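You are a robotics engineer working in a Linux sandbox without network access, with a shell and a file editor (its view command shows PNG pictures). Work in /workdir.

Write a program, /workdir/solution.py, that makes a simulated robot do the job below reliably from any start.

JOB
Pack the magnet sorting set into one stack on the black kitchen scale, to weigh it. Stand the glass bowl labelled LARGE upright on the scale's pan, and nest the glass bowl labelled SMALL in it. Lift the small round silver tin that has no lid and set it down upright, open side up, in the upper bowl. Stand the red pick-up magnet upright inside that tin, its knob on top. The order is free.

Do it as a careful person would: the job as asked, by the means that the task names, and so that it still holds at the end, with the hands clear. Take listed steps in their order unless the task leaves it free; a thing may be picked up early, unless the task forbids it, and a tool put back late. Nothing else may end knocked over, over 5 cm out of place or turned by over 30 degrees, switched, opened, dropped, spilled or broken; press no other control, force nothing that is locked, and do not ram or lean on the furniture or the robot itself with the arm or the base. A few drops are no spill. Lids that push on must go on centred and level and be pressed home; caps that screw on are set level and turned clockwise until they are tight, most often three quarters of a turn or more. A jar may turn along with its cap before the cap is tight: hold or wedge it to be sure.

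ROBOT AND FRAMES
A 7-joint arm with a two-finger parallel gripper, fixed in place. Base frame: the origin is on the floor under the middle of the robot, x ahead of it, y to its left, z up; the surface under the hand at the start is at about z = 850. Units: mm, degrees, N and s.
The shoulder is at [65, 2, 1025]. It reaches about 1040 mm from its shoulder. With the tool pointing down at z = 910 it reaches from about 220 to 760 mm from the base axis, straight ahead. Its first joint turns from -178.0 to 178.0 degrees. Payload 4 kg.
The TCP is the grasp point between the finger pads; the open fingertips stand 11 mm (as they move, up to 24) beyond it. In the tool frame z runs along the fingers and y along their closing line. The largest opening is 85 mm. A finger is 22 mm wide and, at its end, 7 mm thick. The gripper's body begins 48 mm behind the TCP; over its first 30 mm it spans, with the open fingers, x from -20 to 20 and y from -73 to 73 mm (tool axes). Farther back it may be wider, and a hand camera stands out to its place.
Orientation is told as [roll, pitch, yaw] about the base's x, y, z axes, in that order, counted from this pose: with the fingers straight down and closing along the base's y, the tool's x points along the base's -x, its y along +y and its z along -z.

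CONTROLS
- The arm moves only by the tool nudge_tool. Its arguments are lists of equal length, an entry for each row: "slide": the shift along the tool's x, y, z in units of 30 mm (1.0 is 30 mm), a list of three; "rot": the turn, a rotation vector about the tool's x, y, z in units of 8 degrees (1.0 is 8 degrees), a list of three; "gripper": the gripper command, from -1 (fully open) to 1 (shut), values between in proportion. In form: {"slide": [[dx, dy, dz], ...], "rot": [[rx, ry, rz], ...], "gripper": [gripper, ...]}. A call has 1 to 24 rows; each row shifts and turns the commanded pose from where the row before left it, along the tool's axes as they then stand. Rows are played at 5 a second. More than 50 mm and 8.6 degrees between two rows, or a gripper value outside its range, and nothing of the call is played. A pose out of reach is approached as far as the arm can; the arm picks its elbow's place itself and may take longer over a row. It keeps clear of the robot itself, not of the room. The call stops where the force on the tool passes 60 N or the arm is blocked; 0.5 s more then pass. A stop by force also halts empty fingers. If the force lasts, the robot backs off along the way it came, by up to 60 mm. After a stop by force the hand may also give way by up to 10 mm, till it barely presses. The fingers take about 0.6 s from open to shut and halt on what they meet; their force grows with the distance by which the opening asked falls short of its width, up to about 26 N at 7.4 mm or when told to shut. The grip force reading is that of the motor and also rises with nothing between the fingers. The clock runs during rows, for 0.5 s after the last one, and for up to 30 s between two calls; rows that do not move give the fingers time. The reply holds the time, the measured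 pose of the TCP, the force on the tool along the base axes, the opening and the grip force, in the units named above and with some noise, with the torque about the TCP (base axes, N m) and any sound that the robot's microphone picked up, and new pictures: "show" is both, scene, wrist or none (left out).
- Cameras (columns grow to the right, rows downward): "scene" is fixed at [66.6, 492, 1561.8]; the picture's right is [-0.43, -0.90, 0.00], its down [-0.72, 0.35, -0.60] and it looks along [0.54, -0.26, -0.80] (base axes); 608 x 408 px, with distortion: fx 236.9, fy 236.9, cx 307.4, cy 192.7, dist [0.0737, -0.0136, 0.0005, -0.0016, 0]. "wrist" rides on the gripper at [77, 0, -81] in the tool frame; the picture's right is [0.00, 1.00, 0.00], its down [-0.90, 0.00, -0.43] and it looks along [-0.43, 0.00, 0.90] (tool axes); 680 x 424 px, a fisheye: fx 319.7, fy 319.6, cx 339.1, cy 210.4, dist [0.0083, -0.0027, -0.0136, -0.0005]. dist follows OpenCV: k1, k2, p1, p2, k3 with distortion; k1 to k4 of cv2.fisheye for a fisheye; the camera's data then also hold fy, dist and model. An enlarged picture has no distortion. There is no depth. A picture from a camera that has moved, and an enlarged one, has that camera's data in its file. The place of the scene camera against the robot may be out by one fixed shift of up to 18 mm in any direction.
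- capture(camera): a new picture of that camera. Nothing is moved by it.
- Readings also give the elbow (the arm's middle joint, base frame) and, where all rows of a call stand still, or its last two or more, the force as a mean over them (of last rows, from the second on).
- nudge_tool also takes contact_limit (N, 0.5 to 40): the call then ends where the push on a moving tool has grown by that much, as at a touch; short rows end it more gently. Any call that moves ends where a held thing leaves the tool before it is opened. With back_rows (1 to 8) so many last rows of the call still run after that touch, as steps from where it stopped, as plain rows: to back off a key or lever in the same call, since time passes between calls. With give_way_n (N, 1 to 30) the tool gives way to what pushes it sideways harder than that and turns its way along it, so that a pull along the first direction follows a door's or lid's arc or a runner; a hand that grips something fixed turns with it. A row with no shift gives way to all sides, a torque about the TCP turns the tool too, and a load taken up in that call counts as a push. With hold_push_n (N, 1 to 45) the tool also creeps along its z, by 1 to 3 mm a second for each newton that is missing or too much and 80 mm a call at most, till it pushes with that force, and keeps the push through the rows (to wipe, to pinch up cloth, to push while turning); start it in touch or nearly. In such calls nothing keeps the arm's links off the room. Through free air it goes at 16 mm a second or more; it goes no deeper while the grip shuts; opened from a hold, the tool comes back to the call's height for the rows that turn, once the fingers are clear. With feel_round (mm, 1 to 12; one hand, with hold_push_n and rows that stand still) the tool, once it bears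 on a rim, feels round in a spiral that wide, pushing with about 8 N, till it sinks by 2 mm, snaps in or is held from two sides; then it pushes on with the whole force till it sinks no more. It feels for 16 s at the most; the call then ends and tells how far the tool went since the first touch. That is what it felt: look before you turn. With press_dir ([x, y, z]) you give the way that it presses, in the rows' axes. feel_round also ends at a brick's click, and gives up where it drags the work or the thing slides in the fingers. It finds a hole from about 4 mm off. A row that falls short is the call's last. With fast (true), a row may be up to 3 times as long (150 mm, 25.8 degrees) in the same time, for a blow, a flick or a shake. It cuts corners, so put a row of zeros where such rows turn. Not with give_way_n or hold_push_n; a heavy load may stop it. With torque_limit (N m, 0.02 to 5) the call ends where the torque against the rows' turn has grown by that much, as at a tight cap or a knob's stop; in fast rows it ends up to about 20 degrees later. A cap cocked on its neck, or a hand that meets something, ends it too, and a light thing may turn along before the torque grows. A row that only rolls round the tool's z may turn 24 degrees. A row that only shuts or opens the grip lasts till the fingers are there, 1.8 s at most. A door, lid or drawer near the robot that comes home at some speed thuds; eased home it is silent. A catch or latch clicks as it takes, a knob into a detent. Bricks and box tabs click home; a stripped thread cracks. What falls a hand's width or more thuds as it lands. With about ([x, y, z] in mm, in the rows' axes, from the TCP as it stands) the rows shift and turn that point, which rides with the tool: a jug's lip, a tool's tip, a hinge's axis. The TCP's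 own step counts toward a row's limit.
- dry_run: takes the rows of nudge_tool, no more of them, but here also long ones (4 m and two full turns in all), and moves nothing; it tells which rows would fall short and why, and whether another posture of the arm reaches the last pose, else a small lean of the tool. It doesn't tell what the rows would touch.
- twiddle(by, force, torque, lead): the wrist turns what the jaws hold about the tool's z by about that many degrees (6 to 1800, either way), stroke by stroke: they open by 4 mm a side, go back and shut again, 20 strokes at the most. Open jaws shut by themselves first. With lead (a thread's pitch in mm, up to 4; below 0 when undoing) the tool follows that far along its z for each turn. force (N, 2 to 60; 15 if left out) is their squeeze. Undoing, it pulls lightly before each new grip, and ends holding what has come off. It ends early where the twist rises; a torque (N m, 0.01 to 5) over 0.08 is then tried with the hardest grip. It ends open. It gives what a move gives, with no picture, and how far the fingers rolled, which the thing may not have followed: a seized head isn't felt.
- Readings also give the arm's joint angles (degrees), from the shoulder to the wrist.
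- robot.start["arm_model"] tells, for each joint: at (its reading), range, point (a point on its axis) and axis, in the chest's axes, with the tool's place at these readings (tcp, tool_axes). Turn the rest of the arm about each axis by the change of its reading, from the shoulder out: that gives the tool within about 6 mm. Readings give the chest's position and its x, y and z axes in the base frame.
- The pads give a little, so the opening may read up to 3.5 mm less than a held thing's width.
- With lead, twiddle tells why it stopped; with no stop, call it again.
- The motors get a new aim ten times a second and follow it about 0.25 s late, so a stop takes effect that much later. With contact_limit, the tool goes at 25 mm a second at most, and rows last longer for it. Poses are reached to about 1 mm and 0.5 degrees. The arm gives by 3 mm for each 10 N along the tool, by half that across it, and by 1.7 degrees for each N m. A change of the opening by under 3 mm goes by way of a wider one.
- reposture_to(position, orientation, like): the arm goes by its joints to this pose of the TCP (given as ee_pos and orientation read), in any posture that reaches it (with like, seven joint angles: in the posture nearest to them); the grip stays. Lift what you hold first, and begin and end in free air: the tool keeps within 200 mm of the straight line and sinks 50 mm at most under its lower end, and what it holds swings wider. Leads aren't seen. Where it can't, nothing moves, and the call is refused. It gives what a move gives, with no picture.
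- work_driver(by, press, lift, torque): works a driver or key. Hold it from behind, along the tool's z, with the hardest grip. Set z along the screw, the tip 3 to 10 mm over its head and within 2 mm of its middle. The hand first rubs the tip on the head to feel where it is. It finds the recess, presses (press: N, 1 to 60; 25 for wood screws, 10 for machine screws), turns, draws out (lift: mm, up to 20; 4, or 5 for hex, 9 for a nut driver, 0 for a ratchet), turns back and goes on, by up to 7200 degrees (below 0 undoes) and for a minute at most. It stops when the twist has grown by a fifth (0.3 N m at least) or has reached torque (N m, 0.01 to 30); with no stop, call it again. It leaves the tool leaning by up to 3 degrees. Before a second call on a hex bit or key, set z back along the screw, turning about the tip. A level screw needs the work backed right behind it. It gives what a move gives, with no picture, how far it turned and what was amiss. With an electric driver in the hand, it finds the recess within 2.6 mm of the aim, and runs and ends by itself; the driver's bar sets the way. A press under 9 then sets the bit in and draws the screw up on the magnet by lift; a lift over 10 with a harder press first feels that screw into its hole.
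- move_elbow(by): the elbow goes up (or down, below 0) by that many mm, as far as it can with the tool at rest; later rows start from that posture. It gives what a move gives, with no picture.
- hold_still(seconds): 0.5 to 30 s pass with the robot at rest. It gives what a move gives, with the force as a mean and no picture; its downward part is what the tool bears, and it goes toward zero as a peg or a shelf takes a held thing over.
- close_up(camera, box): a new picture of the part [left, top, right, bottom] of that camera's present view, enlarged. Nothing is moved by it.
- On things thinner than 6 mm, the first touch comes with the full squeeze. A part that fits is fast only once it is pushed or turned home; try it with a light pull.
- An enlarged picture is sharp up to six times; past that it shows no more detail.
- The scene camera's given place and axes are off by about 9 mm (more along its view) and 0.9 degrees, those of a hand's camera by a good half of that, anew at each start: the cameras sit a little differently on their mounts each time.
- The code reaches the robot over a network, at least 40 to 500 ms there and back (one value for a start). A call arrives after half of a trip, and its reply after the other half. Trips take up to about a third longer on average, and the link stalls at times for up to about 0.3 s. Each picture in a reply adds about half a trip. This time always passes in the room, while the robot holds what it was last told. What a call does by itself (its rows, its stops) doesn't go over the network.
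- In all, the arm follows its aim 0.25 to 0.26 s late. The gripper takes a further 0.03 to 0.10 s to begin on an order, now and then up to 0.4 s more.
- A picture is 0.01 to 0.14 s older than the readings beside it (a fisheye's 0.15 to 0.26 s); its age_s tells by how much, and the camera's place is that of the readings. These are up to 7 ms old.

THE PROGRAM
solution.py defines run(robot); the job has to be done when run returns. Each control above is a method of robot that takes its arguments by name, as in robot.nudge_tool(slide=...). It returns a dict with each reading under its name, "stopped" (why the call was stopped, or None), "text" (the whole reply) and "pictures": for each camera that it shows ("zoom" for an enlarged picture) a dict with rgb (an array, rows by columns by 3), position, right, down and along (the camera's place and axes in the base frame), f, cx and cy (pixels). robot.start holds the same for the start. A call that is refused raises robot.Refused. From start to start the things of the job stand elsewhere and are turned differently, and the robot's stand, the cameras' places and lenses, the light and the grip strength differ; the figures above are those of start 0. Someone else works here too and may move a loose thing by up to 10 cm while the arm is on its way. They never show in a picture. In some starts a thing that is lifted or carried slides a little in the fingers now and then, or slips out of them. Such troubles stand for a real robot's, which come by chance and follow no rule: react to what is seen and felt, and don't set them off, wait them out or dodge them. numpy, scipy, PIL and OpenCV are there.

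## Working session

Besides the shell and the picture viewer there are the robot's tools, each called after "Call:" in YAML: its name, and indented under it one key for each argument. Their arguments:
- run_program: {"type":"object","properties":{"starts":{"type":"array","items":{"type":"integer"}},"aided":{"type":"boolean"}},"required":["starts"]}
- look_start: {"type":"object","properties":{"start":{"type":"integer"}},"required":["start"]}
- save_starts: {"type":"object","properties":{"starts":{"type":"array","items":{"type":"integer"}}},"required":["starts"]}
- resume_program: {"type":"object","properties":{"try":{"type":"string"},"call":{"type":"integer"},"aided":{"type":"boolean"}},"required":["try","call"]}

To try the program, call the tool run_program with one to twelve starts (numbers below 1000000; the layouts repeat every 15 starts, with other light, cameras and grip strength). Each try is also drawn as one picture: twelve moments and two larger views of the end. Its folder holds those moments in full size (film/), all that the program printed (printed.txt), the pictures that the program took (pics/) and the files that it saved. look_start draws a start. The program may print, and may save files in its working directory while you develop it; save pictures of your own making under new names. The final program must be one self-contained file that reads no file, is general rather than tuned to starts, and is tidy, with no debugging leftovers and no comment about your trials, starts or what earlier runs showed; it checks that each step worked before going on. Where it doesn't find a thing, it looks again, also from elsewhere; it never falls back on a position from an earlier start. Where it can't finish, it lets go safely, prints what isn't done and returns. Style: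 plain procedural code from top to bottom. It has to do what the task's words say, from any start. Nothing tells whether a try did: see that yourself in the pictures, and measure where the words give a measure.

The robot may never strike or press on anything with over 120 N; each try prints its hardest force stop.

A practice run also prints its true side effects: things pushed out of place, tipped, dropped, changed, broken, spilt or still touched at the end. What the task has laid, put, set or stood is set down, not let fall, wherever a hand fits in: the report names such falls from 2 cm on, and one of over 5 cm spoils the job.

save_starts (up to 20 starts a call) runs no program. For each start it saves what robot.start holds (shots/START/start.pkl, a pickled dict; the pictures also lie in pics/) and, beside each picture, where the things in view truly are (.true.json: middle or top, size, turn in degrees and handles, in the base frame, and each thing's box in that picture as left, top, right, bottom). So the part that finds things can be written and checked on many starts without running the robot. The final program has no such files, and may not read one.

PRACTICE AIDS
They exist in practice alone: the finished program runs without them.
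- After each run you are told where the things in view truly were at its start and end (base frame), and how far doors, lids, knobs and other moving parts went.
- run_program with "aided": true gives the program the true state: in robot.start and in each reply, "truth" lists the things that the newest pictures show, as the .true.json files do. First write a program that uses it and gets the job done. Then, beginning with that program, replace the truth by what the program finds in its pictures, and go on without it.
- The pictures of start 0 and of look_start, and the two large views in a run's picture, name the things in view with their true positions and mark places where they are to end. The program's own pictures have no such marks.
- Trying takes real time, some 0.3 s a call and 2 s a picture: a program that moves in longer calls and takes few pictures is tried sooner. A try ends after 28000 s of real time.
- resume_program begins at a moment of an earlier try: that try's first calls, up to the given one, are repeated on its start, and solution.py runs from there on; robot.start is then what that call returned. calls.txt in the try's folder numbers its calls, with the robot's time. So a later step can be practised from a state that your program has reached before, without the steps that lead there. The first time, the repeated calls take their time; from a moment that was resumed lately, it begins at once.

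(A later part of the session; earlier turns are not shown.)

View /workdir/dev/ends16.png

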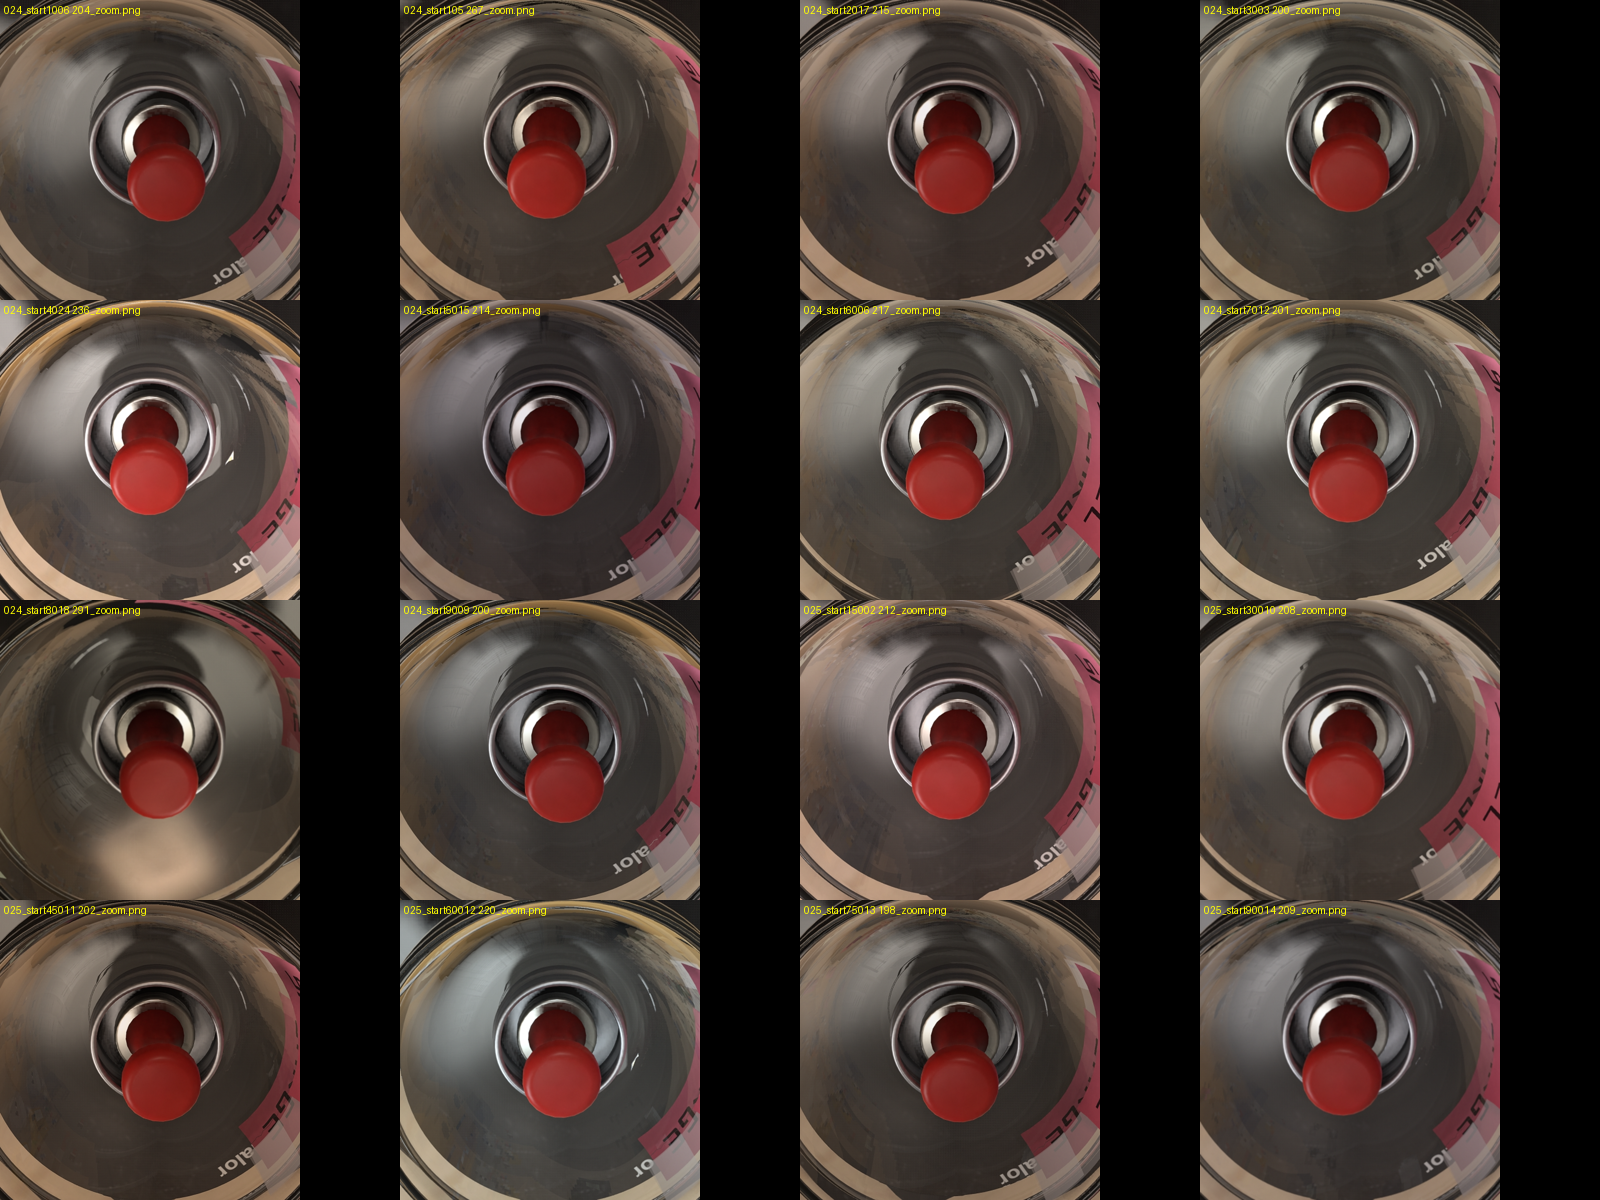

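```bash
cd /workdir; cat > /tmp/mont2.py <<'E'
import glob,os
from PIL import Image, ImageDraw
M=Image.new('RGB',(1600,1000))
for j,d in enumerate(['runs/025_start30010','runs/025_start45011']):
    w=sorted(glob.glob(d+'/pics/*wrist.png'))[-1]
    im=Image.open(w).convert('RGB').crop((190,60,490,300)).resize((625,500),Image.LANCZOS)
    M.paste(im,(j*800,0))
    f=sorted(glob.glob(d+'/film/*.png'))[-1]
    im=Image.open(f).convert('RGB'); print(im.size)
    M.paste(im.resize((745,500),Image.LANCZOS),(j*800,500))
M.save('/workdir/dev/seat.png')
E
python3 /tmp/mont2.py
```

```text
(640, 400)
(640, 400)
```

View /workdir/dev/seat.png

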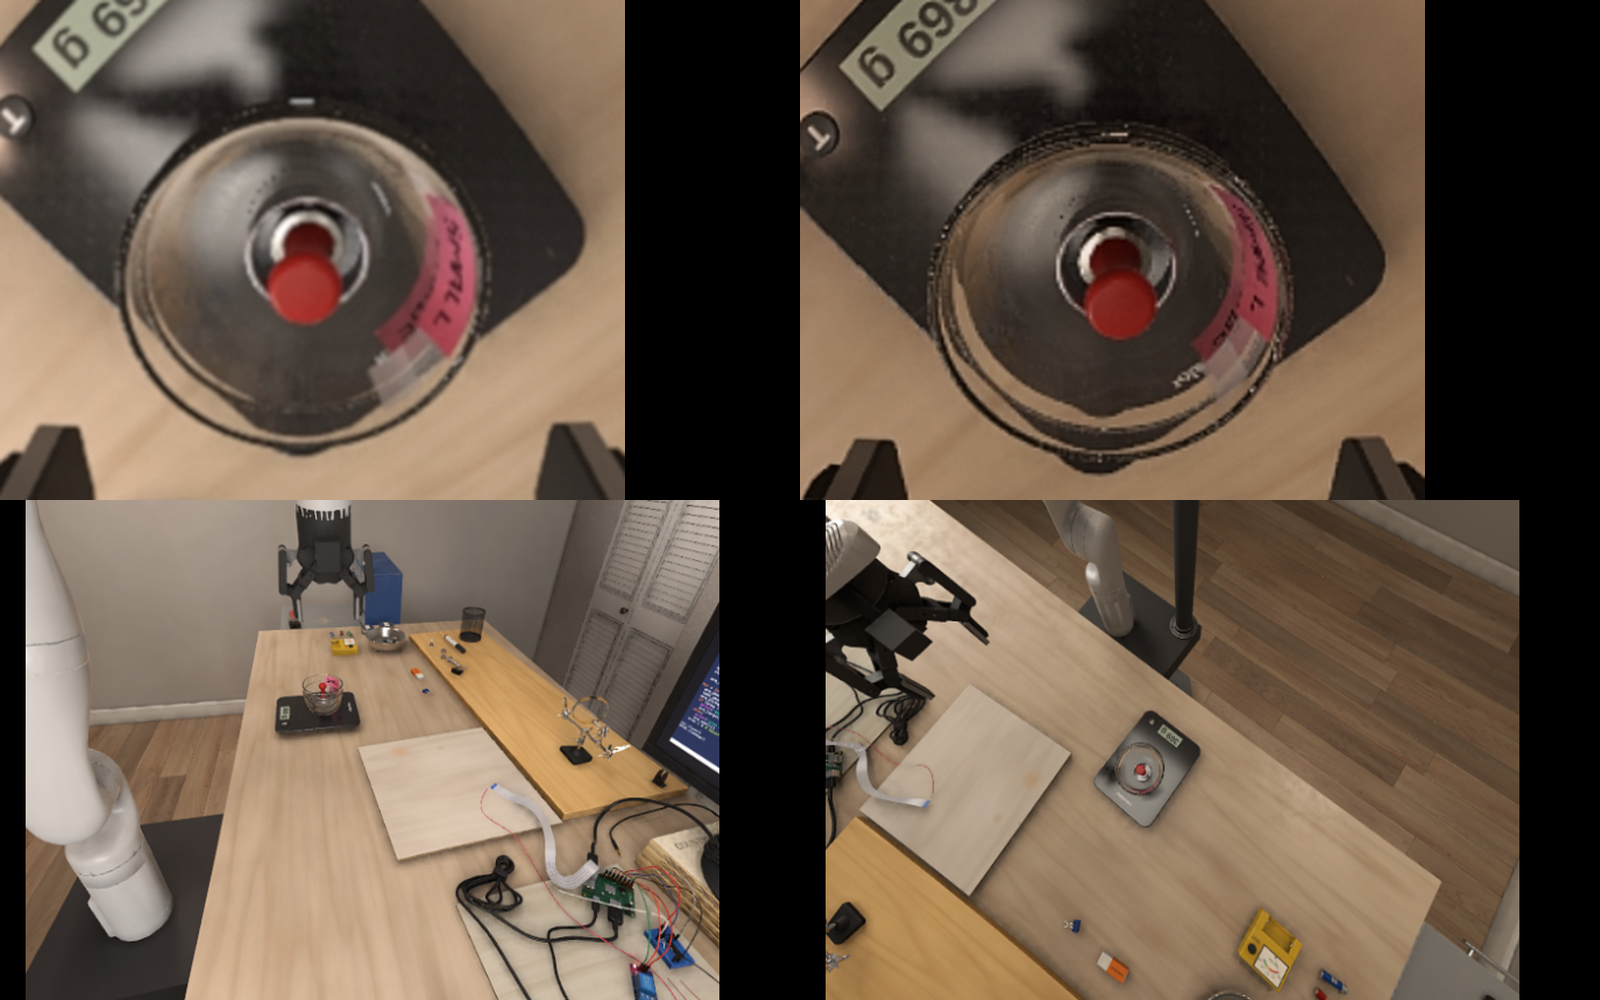

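View /workdir/runs/024_start8018/film.png

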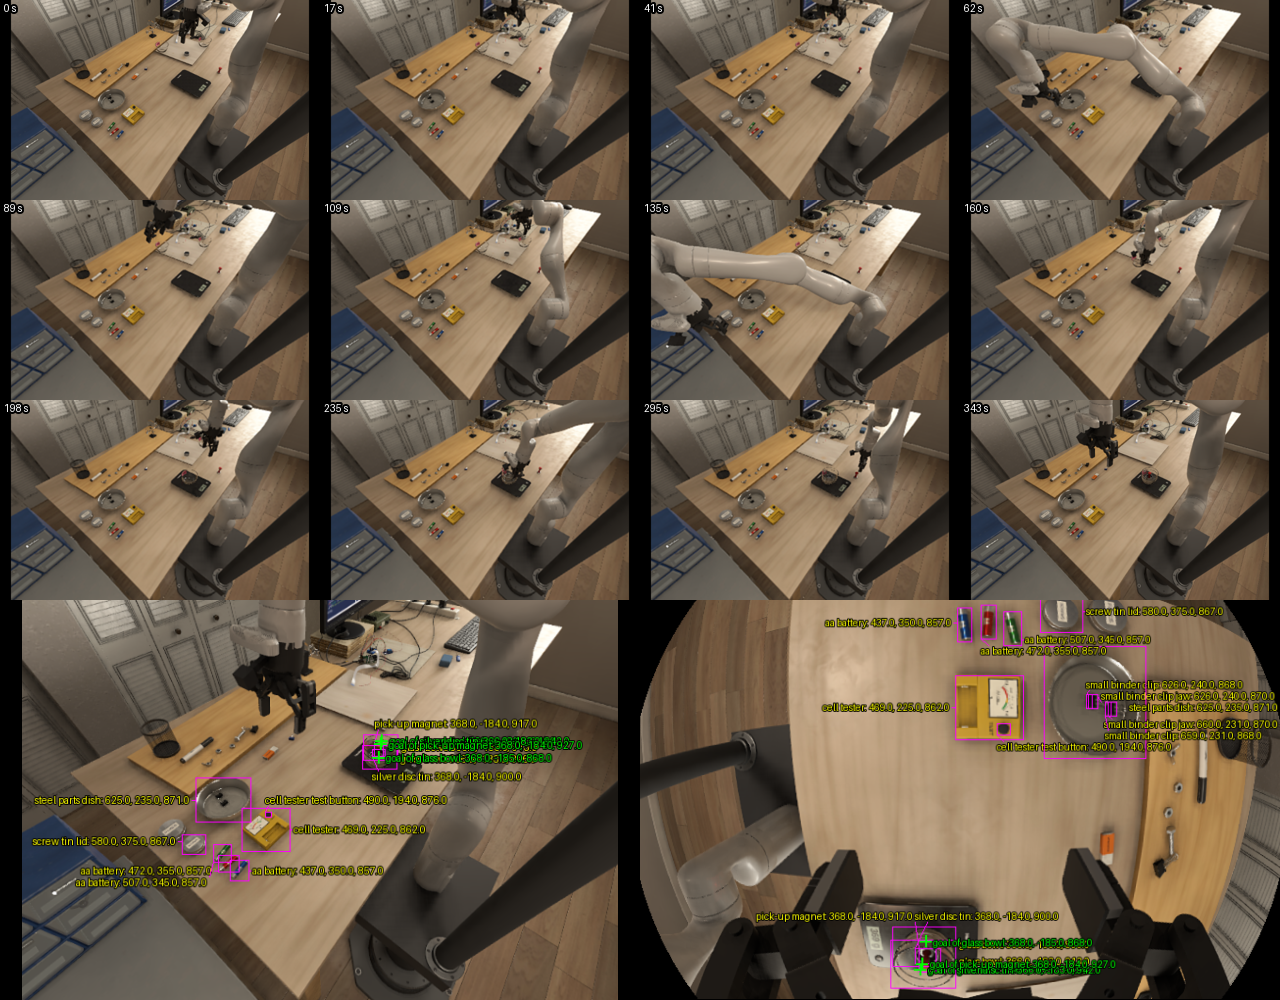

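Call:
run_program:
  starts: [111111,222227,333338,444449,555552,666663,777775,888886,123457,234574,345690,456795]
  aided: false

```text
start 111111: the program ran to its end; ended at 478 s after 264 calls; force stops 0; side effects: none; picture: runs/026_start111111/film.png
truly, at the start (base frame, mm): glass bowl middle [781.0, 290.0, 890.0], turned -90.0 degrees; kitchen scale pan top [418.0, 465.0, 868.0], turned -90.0 degrees; glass bowl middle [549.0, 16.0, 890.0], turned -90.0 degrees; silver disc tin middle [601.0, 205.0, 871.0], turned -110.0 degrees; pick-up magnet middle [292.0, 142.0, 872.0], turned 23.0 degrees; foam screen wiper middle [530.0, -320.0, 865.0]; tied cable bundle middle [657.0, -82.0, 861.0], turned -90.0 degrees; usb stick middle [500.0, -400.0, 854.0], turned -65.0 degrees; video cable middle [713.0, -168.0, 862.0]
truly, at the end (base frame, mm): glass bowl middle [419.0, 466.0, 896.0], turned -61.0 degrees; kitchen scale pan top [418.0, 465.0, 868.0], turned -90.0 degrees; glass bowl middle [420.0, 466.0, 913.0], turned -44.0 degrees; silver disc tin middle [421.0, 467.0, 900.0], turned -72.0 degrees; pick-up magnet middle [422.0, 469.0, 917.0], turned 151.0 degrees; plywood base board middle [669.0, 155.0, 856.0], turned -85.0 degrees; kitchen scale tare button middle [314.0, 410.0, 869.0], slid to -0.0 (shut 0.0, open 2.0)
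truly, parts that move: kitchen scale tare button slides from 0 (shut) to 2 (open) mm: -0 at the start, -0 to -0 on the way, -0 at the end; blue binder clip jaw turns from 0 (shut) to 38 (open) degrees: -0 at the start, -0 to -0 on the way, -0 at the end; blue binder clip lever turns from 0 (shut) to 160 (open) degrees: -0 at the start, -0 to -0 on the way, -0 at the end; blue binder clip lever turns from 0 (shut) to 160 (open) degrees: -0 at the start, -0 to -0 on the way, -0 at the end; cell tester test button slides from 0 (shut) to 5 (open) mm: -0 at the start, -0 to -0 on the way, -0 at the end; bend of the ribbon cable turns from -80 (shut) to 80 (open) degrees: 0 at the start, 0 to 0 on the way, 0 at the end; bend of the ribbon cable turns from -80 (shut) to 80 (open) degrees: 0 at the start, 0 to 0 on the way, 0 at the end; bend of the ribbon cable turns from -80 (shut) to 80 (open) degrees: 0.1 at the start, 0.1 to 0.1 on the way, 0.1 at the end
Slipped out of the fingers: magnet
The set stands in one stack on the scale.

start 222227: the program ran to its end; ended at 268 s after 191 calls; force stops 0; side effects: none; picture: runs/026_start222227/film.png
truly, at the start (base frame, mm): glass bowl middle [781.0, 190.0, 890.0], turned -90.0 degrees; kitchen scale pan top [418.0, 365.0, 868.0], turned -90.0 degrees; glass bowl middle [549.0, -84.0, 890.0], turned -90.0 degrees; silver disc tin middle [606.0, 103.0, 871.0], turned 46.0 degrees; pick-up magnet middle [359.0, 12.0, 872.0], turned -162.0 degrees; plywood base board middle [669.0, 55.0, 856.0], turned -85.0 degrees; tied cable bundle middle [657.0, -182.0, 861.0], turned -90.0 degrees; kitchen scale tare button middle [314.0, 310.0, 869.0], slid to -0.0 (shut 0.0, open 2.0)
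truly, at the end (base frame, mm): glass bowl middle [421.0, 366.0, 896.0], turned -59.0 degrees; kitchen scale pan top [418.0, 365.0, 868.0], turned -90.0 degrees; glass bowl middle [421.0, 366.0, 910.0], turned -37.0 degrees; silver disc tin middle [423.0, 368.0, 896.0], turned 85.0 degrees; pick-up magnet middle [423.0, 368.0, 914.0], turned -119.0 degrees; kitchen scale tare button middle [314.0, 310.0, 869.0], slid to -0.0 (shut 0.0, open 2.0); kitchen scale middle [400.0, 365.0, 859.0], turned -90.0 degrees; plywood base board middle [669.0, 55.0, 856.0], turned -85.0 degrees
truly, parts that move: kitchen scale tare button slides from 0 (shut) to 2 (open) mm: -0 at the start, -0 to -0 on the way, -0 at the end; blue binder clip jaw turns from 0 (shut) to 38 (open) degrees: -0 at the start, -0 to -0 on the way, -0 at the end; blue binder clip lever turns from 0 (shut) to 160 (open) degrees: -0 at the start, -0 to -0 on the way, -0 at the end; cell tester test button slides from 0 (shut) to 5 (open) mm: -0 at the start, -0 to -0 on the way, -0 at the end; bend of the ribbon cable turns from -80 (shut) to 80 (open) degrees: 0 at the start, 0 to 0 on the way, 0 at the end; bend of the ribbon cable turns from -80 (shut) to 80 (open) degrees: 0 at the start, 0 to 0 on the way, 0 at the end; bend of the ribbon cable turns from -80 (shut) to 80 (open) degrees: 0 at the start, 0 to 0 on the way, 0 at the end; bend of the ribbon cable turns from -80 (shut) to 80 (open) degrees: 0.1 at the start, 0.1 to 0.1 on the way, 0.1 at the end
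The set stands in one stack on the scale.

start 333338: the program ran to its end; ended at 239 s after 181 calls; force stops 0; side effects: none; picture: runs/026_start333338/film.png
truly, at the start (base frame, mm): glass bowl middle [731.0, -360.0, 890.0], turned -90.0 degrees; kitchen scale pan top [368.0, -185.0, 868.0], turned -90.0 degrees; glass bowl middle [499.0, -634.0, 890.0], turned -90.0 degrees; silver disc tin middle [541.0, -435.0, 871.0], turned 120.0 degrees; pick-up magnet middle [253.0, -404.0, 872.0], turned -137.0 degrees; kitchen scale tare button middle [264.0, -240.0, 869.0], slid to -0.0 (shut 0.0, open 2.0); kitchen scale middle [350.0, -185.0, 859.0], turned -90.0 degrees
truly, at the end (base frame, mm): glass bowl middle [366.0, -188.0, 896.0], turned -94.0 degrees; kitchen scale pan top [368.0, -185.0, 868.0], turned -90.0 degrees; glass bowl middle [366.0, -188.0, 910.0], turned -72.0 degrees; silver disc tin middle [371.0, -190.0, 896.0], turned 131.0 degrees; pick-up magnet middle [371.0, -191.0, 914.0], turned -104.0 degrees; cell tester test button middle [490.0, 194.0, 876.0], slid to -0.0 (shut 0.0, open 5.0); cell tester middle [469.0, 225.0, 862.0], turned -90.0 degrees; small binder clip jaw middle [626.0, 240.0, 870.0], turned to -0.0 degrees (shut 0.0, open 38.0); small binder clip middle [626.0, 240.0, 868.0], turned -90.0 degrees; aa battery middle [437.0, 350.0, 857.0], turned -82.0 degrees; steel parts dish middle [625.0, 235.0, 871.0], turned -90.0 degrees; aa battery middle [472.0, 355.0, 857.0], turned -95.0 degrees; aa battery middle [507.0, 345.0, 857.0], turned -78.0 degrees; small binder clip jaw middle [660.0, 231.0, 870.0], turned to -0.0 degrees (shut 0.0, open 38.0); small binder clip middle [659.0,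 231.0, 868.0], turned -90.0 degrees; screw tin lid middle [580.0, 375.0, 867.0], turned -90.0 degrees
truly, parts that move: kitchen scale tare button slides from 0 (shut) to 2 (open) mm: -0 at the start, -0 to -0 on the way, -0 at the end; cell tester test button slides from 0 (shut) to 5 (open) mm: -0 at the start, -0 to -0 on the way, -0 at the end; small binder clip jaw turns from 0 (shut) to 38 (open) degrees: -0 at the start, -0 to -0 on the way, -0 at the end; small binder clip jaw turns from 0 (shut) to 38 (open) degrees: -0 at the start, -0 to -0 on the way, -0 at the end; blue binder clip jaw turns from 0 (shut) to 38 (open) degrees: -0 at the start, -0 to -0 on the way, -0 at the end; blue binder clip lever turns from 0 (shut) to 160 (open) degrees: -0 at the start, -0 to -0 on the way, -0 at the end; blue binder clip lever turns from 0 (shut) to 160 (open) degrees: -0 at the start, -0 to -0 on the way, -0 at the end; cell tester spring contact slides from 0 (shut) to 1 (open) mm: -0 at the start, -0 to -0 on the way, -0 at the end
The set stands in one stack on the scale.

start 444449: the program ran to its end; ended at 255 s after 171 calls; force stops 0; side effects: none; picture: runs/026_start444449/film.png
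truly, at the start (base frame, mm): glass bowl middle [731.0, 190.0, 890.0], turned -90.0 degrees; kitchen scale pan top [368.0, 365.0, 868.0], turned -90.0 degrees; glass bowl middle [499.0, -84.0, 890.0], turned -90.0 degrees; silver disc tin middle [561.0, 121.0, 871.0], turned -80.0 degrees; pick-up magnet middle [181.0, 206.0, 872.0], turned 31.0 degrees; tied cable bundle middle [607.0, -182.0, 861.0], turned -90.0 degrees; plywood base board middle [619.0, 55.0, 856.0], turned -85.0 degrees
truly, at the end (base frame, mm): glass bowl middle [369.0, 366.0, 896.0], turned -56.0 degrees; kitchen scale pan top [368.0, 365.0, 868.0], turned -90.0 degrees; glass bowl middle [369.0, 366.0, 912.0], turned -29.0 degrees; silver disc tin middle [371.0, 368.0, 899.0], turned -51.0 degrees; pick-up magnet middle [370.0, 370.0, 916.0], turned 22.0 degrees; kitchen scale tare button middle [264.0, 310.0, 869.0], slid to -0.0 (shut 0.0, open 2.0); plywood base board middle [619.0, 55.0, 856.0], turned -85.0 degrees; kitchen scale middle [350.0, 365.0, 859.0], turned -90.0 degrees
truly, parts that move: kitchen scale tare button slides from 0 (shut) to 2 (open) mm: -0 at the start, -0 to -0 on the way, -0 at the end; bend of the ribbon cable turns from -80 (shut) to 80 (open) degrees: 0 at the start, 0 to 0 on the way, 0 at the end; bend of the ribbon cable turns from -80 (shut) to 80 (open) degrees: 0 at the start, 0 to 0 on the way, 0 at the end; bend of the ribbon cable turns from -80 (shut) to 80 (open) degrees: 0.1 at the start, 0.1 to 0.1 on the way, 0.1 at the end; bend of the ribbon cable turns from -80 (shut) to 80 (open) degrees: -0 at the start, -0 to -0 on the way, 0 at the end; blue binder clip jaw turns from 0 (shut) to 38 (open) degrees: -0 at the start, -0 to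 -0 on the way, -0 at the end; cell tester test button slides from 0 (shut) to 5 (open) mm: -0 at the start, -0 to -0 on the way, -0 at the end; bend of the ribbon cable turns from -80 (shut) to 80 (open) degrees: 0.1 at the start, 0.1 to 0.1 on the way, 0.1 at the end
The set stands in one stack on the scale.

start 555552: the program ran to its end; ended at 235 s after 177 calls; force stops 0; side effects: none; picture: runs/026_start555552/film.png
truly, at the start (base frame, mm): glass bowl middle [781.0, 240.0, 890.0], turned -90.0 degrees; kitchen scale pan top [418.0, 415.0, 868.0], turned -90.0 degrees; glass bowl middle [549.0, -34.0, 890.0], turned -90.0 degrees; silver disc tin middle [595.0, 194.0, 871.0], turned 126.0 degrees; pick-up magnet middle [456.0, -6.0, 872.0], turned -54.0 degrees; kitchen scale tare button middle [314.0, 360.0, 869.0], slid to -0.0 (shut 0.0, open 2.0); kitchen scale middle [400.0, 415.0, 859.0], turned -90.0 degrees
truly, at the end (base frame, mm): glass bowl middle [421.0, 415.0, 896.0], turned -59.0 degrees; kitchen scale pan top [418.0, 415.0, 868.0], turned -90.0 degrees; glass bowl middle [421.0, 415.0, 913.0], turned -30.0 degrees; silver disc tin middle [424.0, 416.0, 900.0], turned 150.0 degrees; pick-up magnet middle [426.0, 417.0, 917.0], turned -4.0 degrees; kitchen scale tare button middle [314.0, 360.0, 869.0], slid to -0.0 (shut 0.0, open 2.0); plywood base board middle [669.0, 105.0, 856.0], turned -85.0 degrees; kitchen scale middle [400.0, 415.0, 859.0], turned -90.0 degrees
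truly, parts that move: kitchen scale tare button slides from 0 (shut) to 2 (open) mm: -0 at the start, -0 to -0 on the way, -0 at the end; blue binder clip jaw turns from 0 (shut) to 38 (open) degrees: -0 at the start, -0 to -0 on the way, -0 at the end; blue binder clip lever turns from 0 (shut) to 160 (open) degrees: -0 at the start, -0 to -0 on the way, -0 at the end; blue binder clip lever turns from 0 (shut) to 160 (open) degrees: -0 at the start, -0 to -0 on the way, -0 at the end; cell tester test button slides from 0 (shut) to 5 (open) mm: -0 at the start, -0 to -0 on the way, -0 at the end; bend of the ribbon cable turns from -80 (shut) to 80 (open) degrees: 0 at the start, 0 to 0 on the way, 0 at the end; bend of the ribbon cable turns from -80 (shut) to 80 (open) degrees: 0 at the start, 0 to 0 on the way, 0 at the end; bend of the ribbon cable turns from -80 (shut) to 80 (open) degrees: 0.1 at the start, 0.1 to 0.1 on the way, 0.1 at the end
The set stands in one stack on the scale.

start 666663: the program ran to its end; ended at 222 s after 172 calls; force stops 0; side effects: none; picture: runs/026_start666663/film.png
truly, at the start (base frame, mm): glass bowl middle [731.0, 240.0, 890.0], turned -90.0 degrees; kitchen scale pan top [368.0, 415.0, 868.0], turned -90.0 degrees; glass bowl middle [499.0, -34.0, 890.0], turned -90.0 degrees; silver disc tin middle [542.0, 142.0, 871.0], turned 85.0 degrees; pick-up magnet middle [341.0, 86.0, 872.0], turned 72.0 degrees; plywood base board middle [619.0, 105.0, 856.0], turned -85.0 degrees; kitchen scale tare button middle [264.0, 360.0, 869.0], slid to -0.0 (shut 0.0, open 2.0); kitchen scale middle [350.0, 415.0, 859.0], turned -90.0 degrees; bend of the ribbon cable middle [723.0, 39.0, 870.0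], turned to 0.0 degrees (shut -80.0, open 80.0); tied cable bundle middle [607.0, -132.0, 861.0], turned -90.0 degrees; bend of the ribbon cable middle [746.0, -20.0, 884.0], turned to 0.0 degrees (shut -80.0, open 80.0)
truly, at the end (base frame, mm): glass bowl middle [370.0, 413.0, 896.0], turned -55.0 degrees; kitchen scale pan top [368.0, 415.0, 868.0], turned -90.0 degrees; glass bowl middle [370.0, 413.0, 911.0], turned -33.0 degrees; silver disc tin middle [371.0, 415.0, 897.0], turned 130.0 degrees; pick-up magnet middle [369.0, 415.0, 915.0], turned 109.0 degrees; plywood base board middle [619.0, 105.0, 856.0], turned -85.0 degrees; kitchen scale tare button middle [264.0, 360.0, 869.0], slid to -0.0 (shut 0.0, open 2.0); kitchen scale middle [350.0, 415.0, 859.0], turned -90.0 degrees
truly, parts that move: kitchen scale tare button slides from 0 (shut) to 2 (open) mm: -0 at the start, -0 to -0 on the way, -0 at the end; bend of the ribbon cable turns from -80 (shut) to 80 (open) degrees: 0 at the start, 0 to 0 on the way, 0 at the end; bend of the ribbon cable turns from -80 (shut) to 80 (open) degrees: 0 at the start, 0 to 0 on the way, 0 at the end; bend of the ribbon cable turns from -80 (shut) to 80 (open) degrees: 0 at the start, 0 to 0 on the way, 0 at the end; bend of the ribbon cable turns from -80 (shut) to 80 (open) degrees: 0.1 at the start, 0.1 to 0.1 on the way, 0.1 at the end; bend of the ribbon cable turns from -80 (shut) to 80 (open) degrees: 0.1 at the start, 0.1 to 0.1 on the way, 0.1 at the end; bend of the ribbon cable turns from -80 (shut) to 80 (open) degrees: -0 at the start, -0 to -0 on the way, -0 at the end; blue binder clip jaw turns from 0 (shut) to 38 (open) degrees: -0 at the start, -0 to -0 on the way, -0 at the end
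The set stands in one stack on the scale.

start 777775: the program ran to its end; ended at 225 s after 188 calls; force stops 0; side effects: none; picture: runs/026_start777775/film.png
truly, at the start (base frame, mm): glass bowl middle [781.0, 240.0, 890.0], turned -90.0 degrees; kitchen scale pan top [418.0, 415.0, 868.0], turned -90.0 degrees; glass bowl middle [549.0, -34.0, 890.0], turned -90.0 degrees; silver disc tin middle [619.0, 190.0, 871.0], turned -89.0 degrees; pick-up magnet middle [427.0, 300.0, 872.0], turned -113.0 degrees
truly, at the end (base frame, mm): glass bowl middle [421.0, 413.0, 896.0], turned -58.0 degrees; kitchen scale pan top [418.0, 415.0, 868.0], turned -90.0 degrees; glass bowl middle [421.0, 413.0, 910.0], turned -35.0 degrees; silver disc tin middle [422.0, 414.0, 896.0], turned -58.0 degrees; pick-up magnet middle [421.0, 415.0, 914.0], turned -103.0 degrees; kitchen scale tare button middle [314.0, 360.0, 869.0], slid to -0.0 (shut 0.0, open 2.0); plywood base board middle [669.0, 105.0, 856.0], turned -85.0 degrees; kitchen scale middle [400.0, 415.0, 859.0], turned -90.0 degrees
truly, parts that move: kitchen scale tare button slides from 0 (shut) to 2 (open) mm: -0 at the start, -0 to -0 on the way, -0 at the end; blue binder clip jaw turns from 0 (shut) to 38 (open) degrees: -0 at the start, -0 to -0 on the way, -0 at the end; blue binder clip lever turns from 0 (shut) to 160 (open) degrees: -0 at the start, -0 to -0 on the way, -0 at the end; blue binder clip lever turns from 0 (shut) to 160 (open) degrees: -0 at the start, -0 to -0 on the way, -0 at the end; cell tester test button slides from 0 (shut) to 5 (open) mm: -0 at the start, -0 to -0 on the way, -0 at the end; bend of the ribbon cable turns from -80 (shut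) to 80 (open) degrees: 0 at the start, 0 to 0 on the way, 0 at the end; bend of the ribbon cable turns from -80 (shut) to 80 (open) degrees: 0 at the start, 0 to 0 on the way, 0 at the end; bend of the ribbon cable turns from -80 (shut) to 80 (open) degrees: 0.1 at the start, 0.1 to 0.1 on the way, 0.1 at the end
Slipped out of the fingers: SMALL
The set stands in one stack on the scale.

start 888886: the program ran to its end; ended at 227 s after 177 calls; force stops 0; side effects: none; picture: runs/026_start888886/film.png
truly, at the start (base frame, mm): glass bowl middle [731.0, 240.0, 890.0], turned -90.0 degrees; kitchen scale pan top [368.0, 415.0, 868.0], turned -90.0 degrees; glass bowl middle [499.0, -34.0, 890.0], turned -90.0 degrees; silver disc tin middle [529.0, 171.0, 871.0], turned 138.0 degrees; pick-up magnet middle [255.0, 79.0, 872.0], turned 99.0 degrees; plywood base board middle [619.0, 105.0, 856.0], turned -85.0 degrees; tied cable bundle middle [607.0, -132.0, 861.0], turned -90.0 degrees; bend of the ribbon cable middle [723.0, 39.0, 870.0], turned to 0.0 degrees (shut -80.0, open 80.0); kitchen scale tare button middle [264.0, 360.0, 869.0], slid to -0.0 (shut 0.0, open 2.0); bend of the ribbon cable middle [746.0, -20.0, 884.0], turned to 0.0 degrees (shut -80.0, open 80.0)
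truly, at the end (base frame, mm): glass bowl middle [370.0, 414.0, 896.0], turned -58.0 degrees; kitchen scale pan top [368.0, 415.0, 868.0], turned -90.0 degrees; glass bowl middle [370.0, 414.0, 910.0], turned -35.0 degrees; silver disc tin middle [371.0, 415.0, 896.0], turned 172.0 degrees; pick-up magnet middle [371.0, 415.0, 914.0], turned 130.0 degrees; plywood base board middle [619.0, 105.0, 856.0], turned -85.0 degrees; kitchen scale tare button middle [264.0, 360.0, 869.0], slid to -0.0 (shut 0.0, open 2.0); kitchen scale middle [350.0, 415.0, 859.0], turned -90.0 degrees
truly, parts that move: bend of the ribbon cable turns from -80 (shut) to 80 (open) degrees: 0 at the start, 0 to 0 on the way, 0 at the end; kitchen scale tare button slides from 0 (shut) to 2 (open) mm: -0 at the start, -0 to -0 on the way, -0 at the end; bend of the ribbon cable turns from -80 (shut) to 80 (open) degrees: 0 at the start, 0 to 0 on the way, 0 at the end; bend of the ribbon cable turns from -80 (shut) to 80 (open) degrees: 0 at the start, 0 to 0 on the way, 0 at the end; bend of the ribbon cable turns from -80 (shut) to 80 (open) degrees: 0.1 at the start, 0.1 to 0.1 on the way, 0.1 at the end; bend of the ribbon cable turns from -80 (shut) to 80 (open) degrees: 0.1 at the start, 0.1 to 0.1 on the way, 0.1 at the end; bend of the ribbon cable turns from -80 (shut) to 80 (open) degrees: -0 at the start, -0 to -0 on the way, -0 at the end; blue binder clip jaw turns from 0 (shut) to 38 (open) degrees: -0 at the start, -0 to -0 on the way, -0 at the end
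The set stands in one stack on the scale.

start 123457: the program ran to its end; ended at 321 s after 227 calls; force stops 0; side effects: none; picture: runs/026_start123457/film.png
truly, at the start (base frame, mm): glass bowl middle [731.0, 190.0, 890.0], turned -90.0 degrees; kitchen scale pan top [368.0, 365.0, 868.0], turned -90.0 degrees; glass bowl middle [499.0, -84.0, 890.0], turned -90.0 degrees; silver disc tin middle [517.0, 118.0, 871.0], turned -100.0 degrees; pick-up magnet middle [321.0, 179.0, 872.0], turned -177.0 degrees; plywood base board middle [619.0, 55.0, 856.0], turned -85.0 degrees; tied cable bundle middle [607.0, -182.0, 861.0], turned -90.0 degrees; kitchen scale tare button middle [264.0, 310.0, 869.0], slid to -0.0 (shut 0.0, open 2.0); bend of the ribbon cable middle [723.0, -11.0, 870.0], turned to 0.0 degrees (shut -80.0, open 80.0)
truly, at the end (base frame, mm): glass bowl middle [372.0, 366.0, 896.0], turned -59.0 degrees; kitchen scale pan top [368.0, 365.0, 868.0], turned -90.0 degrees; glass bowl middle [372.0, 366.0, 914.0], turned -68.0 degrees; silver disc tin middle [374.0, 369.0, 901.0], turned -65.0 degrees; pick-up magnet middle [374.0, 370.0, 918.0], turned -161.0 degrees; kitchen scale tare button middle [264.0, 310.0, 869.0], slid to -0.0 (shut 0.0, open 2.0); plywood base board middle [619.0, 55.0, 856.0], turned -85.0 degrees; kitchen scale middle [350.0, 365.0, 859.0], turned -90.0 degrees
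truly, parts that move: kitchen scale tare button slides from 0 (shut) to 2 (open) mm: -0 at the start, -0 to -0 on the way, -0 at the end; bend of the ribbon cable turns from -80 (shut) to 80 (open) degrees: 0 at the start, 0 to 0 on the way, 0 at the end; bend of the ribbon cable turns from -80 (shut) to 80 (open) degrees: 0 at the start, 0 to 0 on the way, 0 at the end; bend of the ribbon cable turns from -80 (shut) to 80 (open) degrees: 0 at the start, 0 to 0 on the way, 0 at the end; bend of the ribbon cable turns from -80 (shut) to 80 (open) degrees: 0.1 at the start, 0.1 to 0.1 on the way, 0.1 at the end; blue binder clip jaw turns from 0 (shut) to 38 (open) degrees: -0 at the start, -0 to -0 on the way, -0 at the end; blue binder clip lever turns from 0 (shut) to 160 (open) degrees: -0 at the start, -0 to -0 on the way, -0 at the end; cell tester test button slides from 0 (shut) to 5 (open) mm: -0 at the start, -0 to -0 on the way, -0 at the end
Slipped out of the fingers: SMALL
The set stands in one stack on the scale.

start 234574: the program ran to its end; ended at 231 s after 167 calls; force stops 0; side effects: none; picture: runs/026_start234574/film.png
truly, at the start (base frame, mm): glass bowl middle [731.0, 190.0, 890.0], turned -90.0 degrees; kitchen scale pan top [368.0, 365.0, 868.0], turned -90.0 degrees; glass bowl middle [499.0, -84.0, 890.0], turned -90.0 degrees; silver disc tin middle [562.0, 134.0, 871.0], turned -8.0 degrees; pick-up magnet middle [266.0, 227.0, 872.0], turned -154.0 degrees; kitchen scale middle [350.0, 365.0, 859.0], turned -90.0 degrees; kitchen scale tare button middle [264.0, 310.0, 869.0], slid to -0.0 (shut 0.0, open 2.0); plywood base board middle [619.0, 55.0, 856.0], turned -85.0 degrees
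truly, at the end (base frame, mm): glass bowl middle [366.0, 361.0, 896.0], turned -53.0 degrees; kitchen scale pan top [368.0, 365.0, 868.0], turned -90.0 degrees; glass bowl middle [366.0, 361.0, 910.0], turned -31.0 degrees; silver disc tin middle [366.0, 361.0, 896.0], turned 27.0 degrees; pick-up magnet middle [366.0, 360.0, 914.0], turned -152.0 degrees; plywood base board middle [619.0, 55.0, 856.0], turned -85.0 degrees; kitchen scale tare button middle [264.0, 310.0, 869.0], slid to -0.0 (shut 0.0, open 2.0); kitchen scale middle [350.0, 365.0, 859.0], turned -90.0 degrees
truly, parts that move: kitchen scale tare button slides from 0 (shut) to 2 (open) mm: -0 at the start, -0 to -0 on the way, -0 at the end; bend of the ribbon cable turns from -80 (shut) to 80 (open) degrees: 0 at the start, 0 to 0 on the way, 0 at the end; bend of the ribbon cable turns from -80 (shut) to 80 (open) degrees: 0 at the start, 0 to 0 on the way, 0 at the end; bend of the ribbon cable turns from -80 (shut) to 80 (open) degrees: 0.1 at the start, 0.1 to 0.1 on the way, 0.1 at the end; bend of the ribbon cable turns from -80 (shut) to 80 (open) degrees: -0 at the start, -0 to -0 on the way, 0 at the end; blue binder clip jaw turns from 0 (shut) to 38 (open) degrees: -0 at the start, -0 to -0 on the way, -0 at the end; cell tester test button slides from 0 (shut) to 5 (open) mm: -0 at the start, -0 to -0 on the way, -0 at the end; blue binder clip lever turns from 0 (shut) to 160 (open) degrees: -0 at the start, -0 to -0 on the way, -0 at the end
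The set stands in one stack on the scale.

start 345690: the program ran to its end; ended at 283 s after 178 calls; force stops 0; side effects: none; picture: runs/026_start345690/film.png
truly, at the start (base frame, mm): glass bowl middle [731.0, 290.0, 890.0], turned -90.0 degrees; kitchen scale pan top [368.0, 465.0, 868.0], turned -90.0 degrees; glass bowl middle [499.0, 16.0, 890.0], turned -90.0 degrees; silver disc tin middle [548.0, 254.0, 871.0], turned 61.0 degrees; pick-up magnet middle [325.0, 316.0, 872.0], turned -118.0 degrees; kitchen scale tare button middle [264.0, 410.0, 869.0], slid to -0.0 (shut 0.0, open 2.0); kitchen scale middle [350.0, 465.0, 859.0], turned -90.0 degrees; plywood base board middle [619.0, 155.0, 856.0], turned -85.0 degrees
truly, at the end (base frame, mm): glass bowl middle [368.0, 465.0, 896.0], turned -58.0 degrees; kitchen scale pan top [368.0, 465.0, 868.0], turned -90.0 degrees; glass bowl middle [367.0, 465.0, 911.0], turned -35.0 degrees; silver disc tin middle [369.0, 468.0, 897.0], turned 90.0 degrees; pick-up magnet middle [369.0, 467.0, 915.0], turned -111.0 degrees; plywood base board middle [619.0, 155.0, 856.0], turned -85.0 degrees; bend of the ribbon cable middle [723.0, 89.0, 870.0], turned to 0.0 degrees (shut -80.0, open 80.0)
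truly, parts that move: kitchen scale tare button slides from 0 (shut) to 2 (open) mm: -0 at the start, -0 to -0 on the way, -0 at the end; bend of the ribbon cable turns from -80 (shut) to 80 (open) degrees: 0 at the start, 0 to 0 on the way, 0 at the end; bend of the ribbon cable turns from -80 (shut) to 80 (open) degrees: -0 at the start, -0 to -0 on the way, -0 at the end; bend of the ribbon cable turns from -80 (shut) to 80 (open) degrees: 0 at the start, 0 to 0 on the way, 0 at the end; bend of the ribbon cable turns from -80 (shut) to 80 (open) degrees: 0.1 at the start, 0.1 to 0.1 on the way, 0.1 at the end; bend of the ribbon cable turns from -80 (shut) to 80 (open) degrees: 0.1 at the start, 0.1 to 0.1 on the way, 0.1 at the end; bend of the ribbon cable turns from -80 (shut) to 80 (open) degrees: 0 at the start, 0 to 0 on the way, 0 at the end; bend of the ribbon cable turns from -80 (shut) to 80 (open) degrees: 0 at the start, 0 to 0 on the way, 0 at the end
The set stands in one stack on the scale.

start 456795: the program ran to its end; ended at 226 s after 196 calls; force stops 0; side effects: none; picture: runs/026_start456795/film.png
truly, at the start (base frame, mm): glass bowl middle [731.0, 290.0, 890.0], turned -90.0 degrees; kitchen scale pan top [368.0, 465.0, 868.0], turned -90.0 degrees; glass bowl middle [499.0, 16.0, 890.0], turned -90.0 degrees; silver disc tin middle [548.0, 254.0, 871.0], turned 61.0 degrees; pick-up magnet middle [325.0, 316.0, 872.0], turned -118.0 degrees; kitchen scale tare button middle [264.0, 410.0, 869.0], slid to -0.0 (shut 0.0, open 2.0); kitchen scale middle [350.0, 465.0, 859.0], turned -90.0 degrees
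truly, at the end (base frame, mm): glass bowl middle [369.0, 463.0, 896.0], turned -58.0 degrees; kitchen scale pan top [368.0, 465.0, 868.0], turned -90.0 degrees; glass bowl middle [369.0, 463.0, 912.0], turned -40.0 degrees; silver disc tin middle [370.0, 465.0, 899.0], turned 89.0 degrees; pick-up magnet middle [371.0, 464.0, 916.0], turned -111.0 degrees; plywood base board middle [619.0, 155.0, 856.0], turned -85.0 degrees; bend of the ribbon cable middle [723.0, 89.0, 870.0], turned to 0.0 degrees (shut -80.0, open 80.0)
truly, parts that move: kitchen scale tare button slides from 0 (shut) to 2 (open) mm: -0 at the start, -0 to -0 on the way, -0 at the end; bend of the ribbon cable turns from -80 (shut) to 80 (open) degrees: 0 at the start, 0 to 0 on the way, 0 at the end; bend of the ribbon cable turns from -80 (shut) to 80 (open) degrees: -0 at the start, -0 to -0 on the way, -0 at the end; bend of the ribbon cable turns from -80 (shut) to 80 (open) degrees: 0 at the start, 0 to 0 on the way, 0 at the end; bend of the ribbon cable turns from -80 (shut) to 80 (open) degrees: 0.1 at the start, 0.1 to 0.1 on the way, 0.1 at the end; bend of the ribbon cable turns from -80 (shut) to 80 (open) degrees: 0.1 at the start, 0.1 to 0.1 on the way, 0.1 at the end; bend of the ribbon cable turns from -80 (shut) to 80 (open) degrees: 0 at the start, 0 to 0 on the way, 0 at the end; bend of the ribbon cable turns from -80 (shut) to 80 (open) degrees: 0 at the start, 0 to 0 on the way, 0 at the end
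The set stands in one stack on the scale.
```

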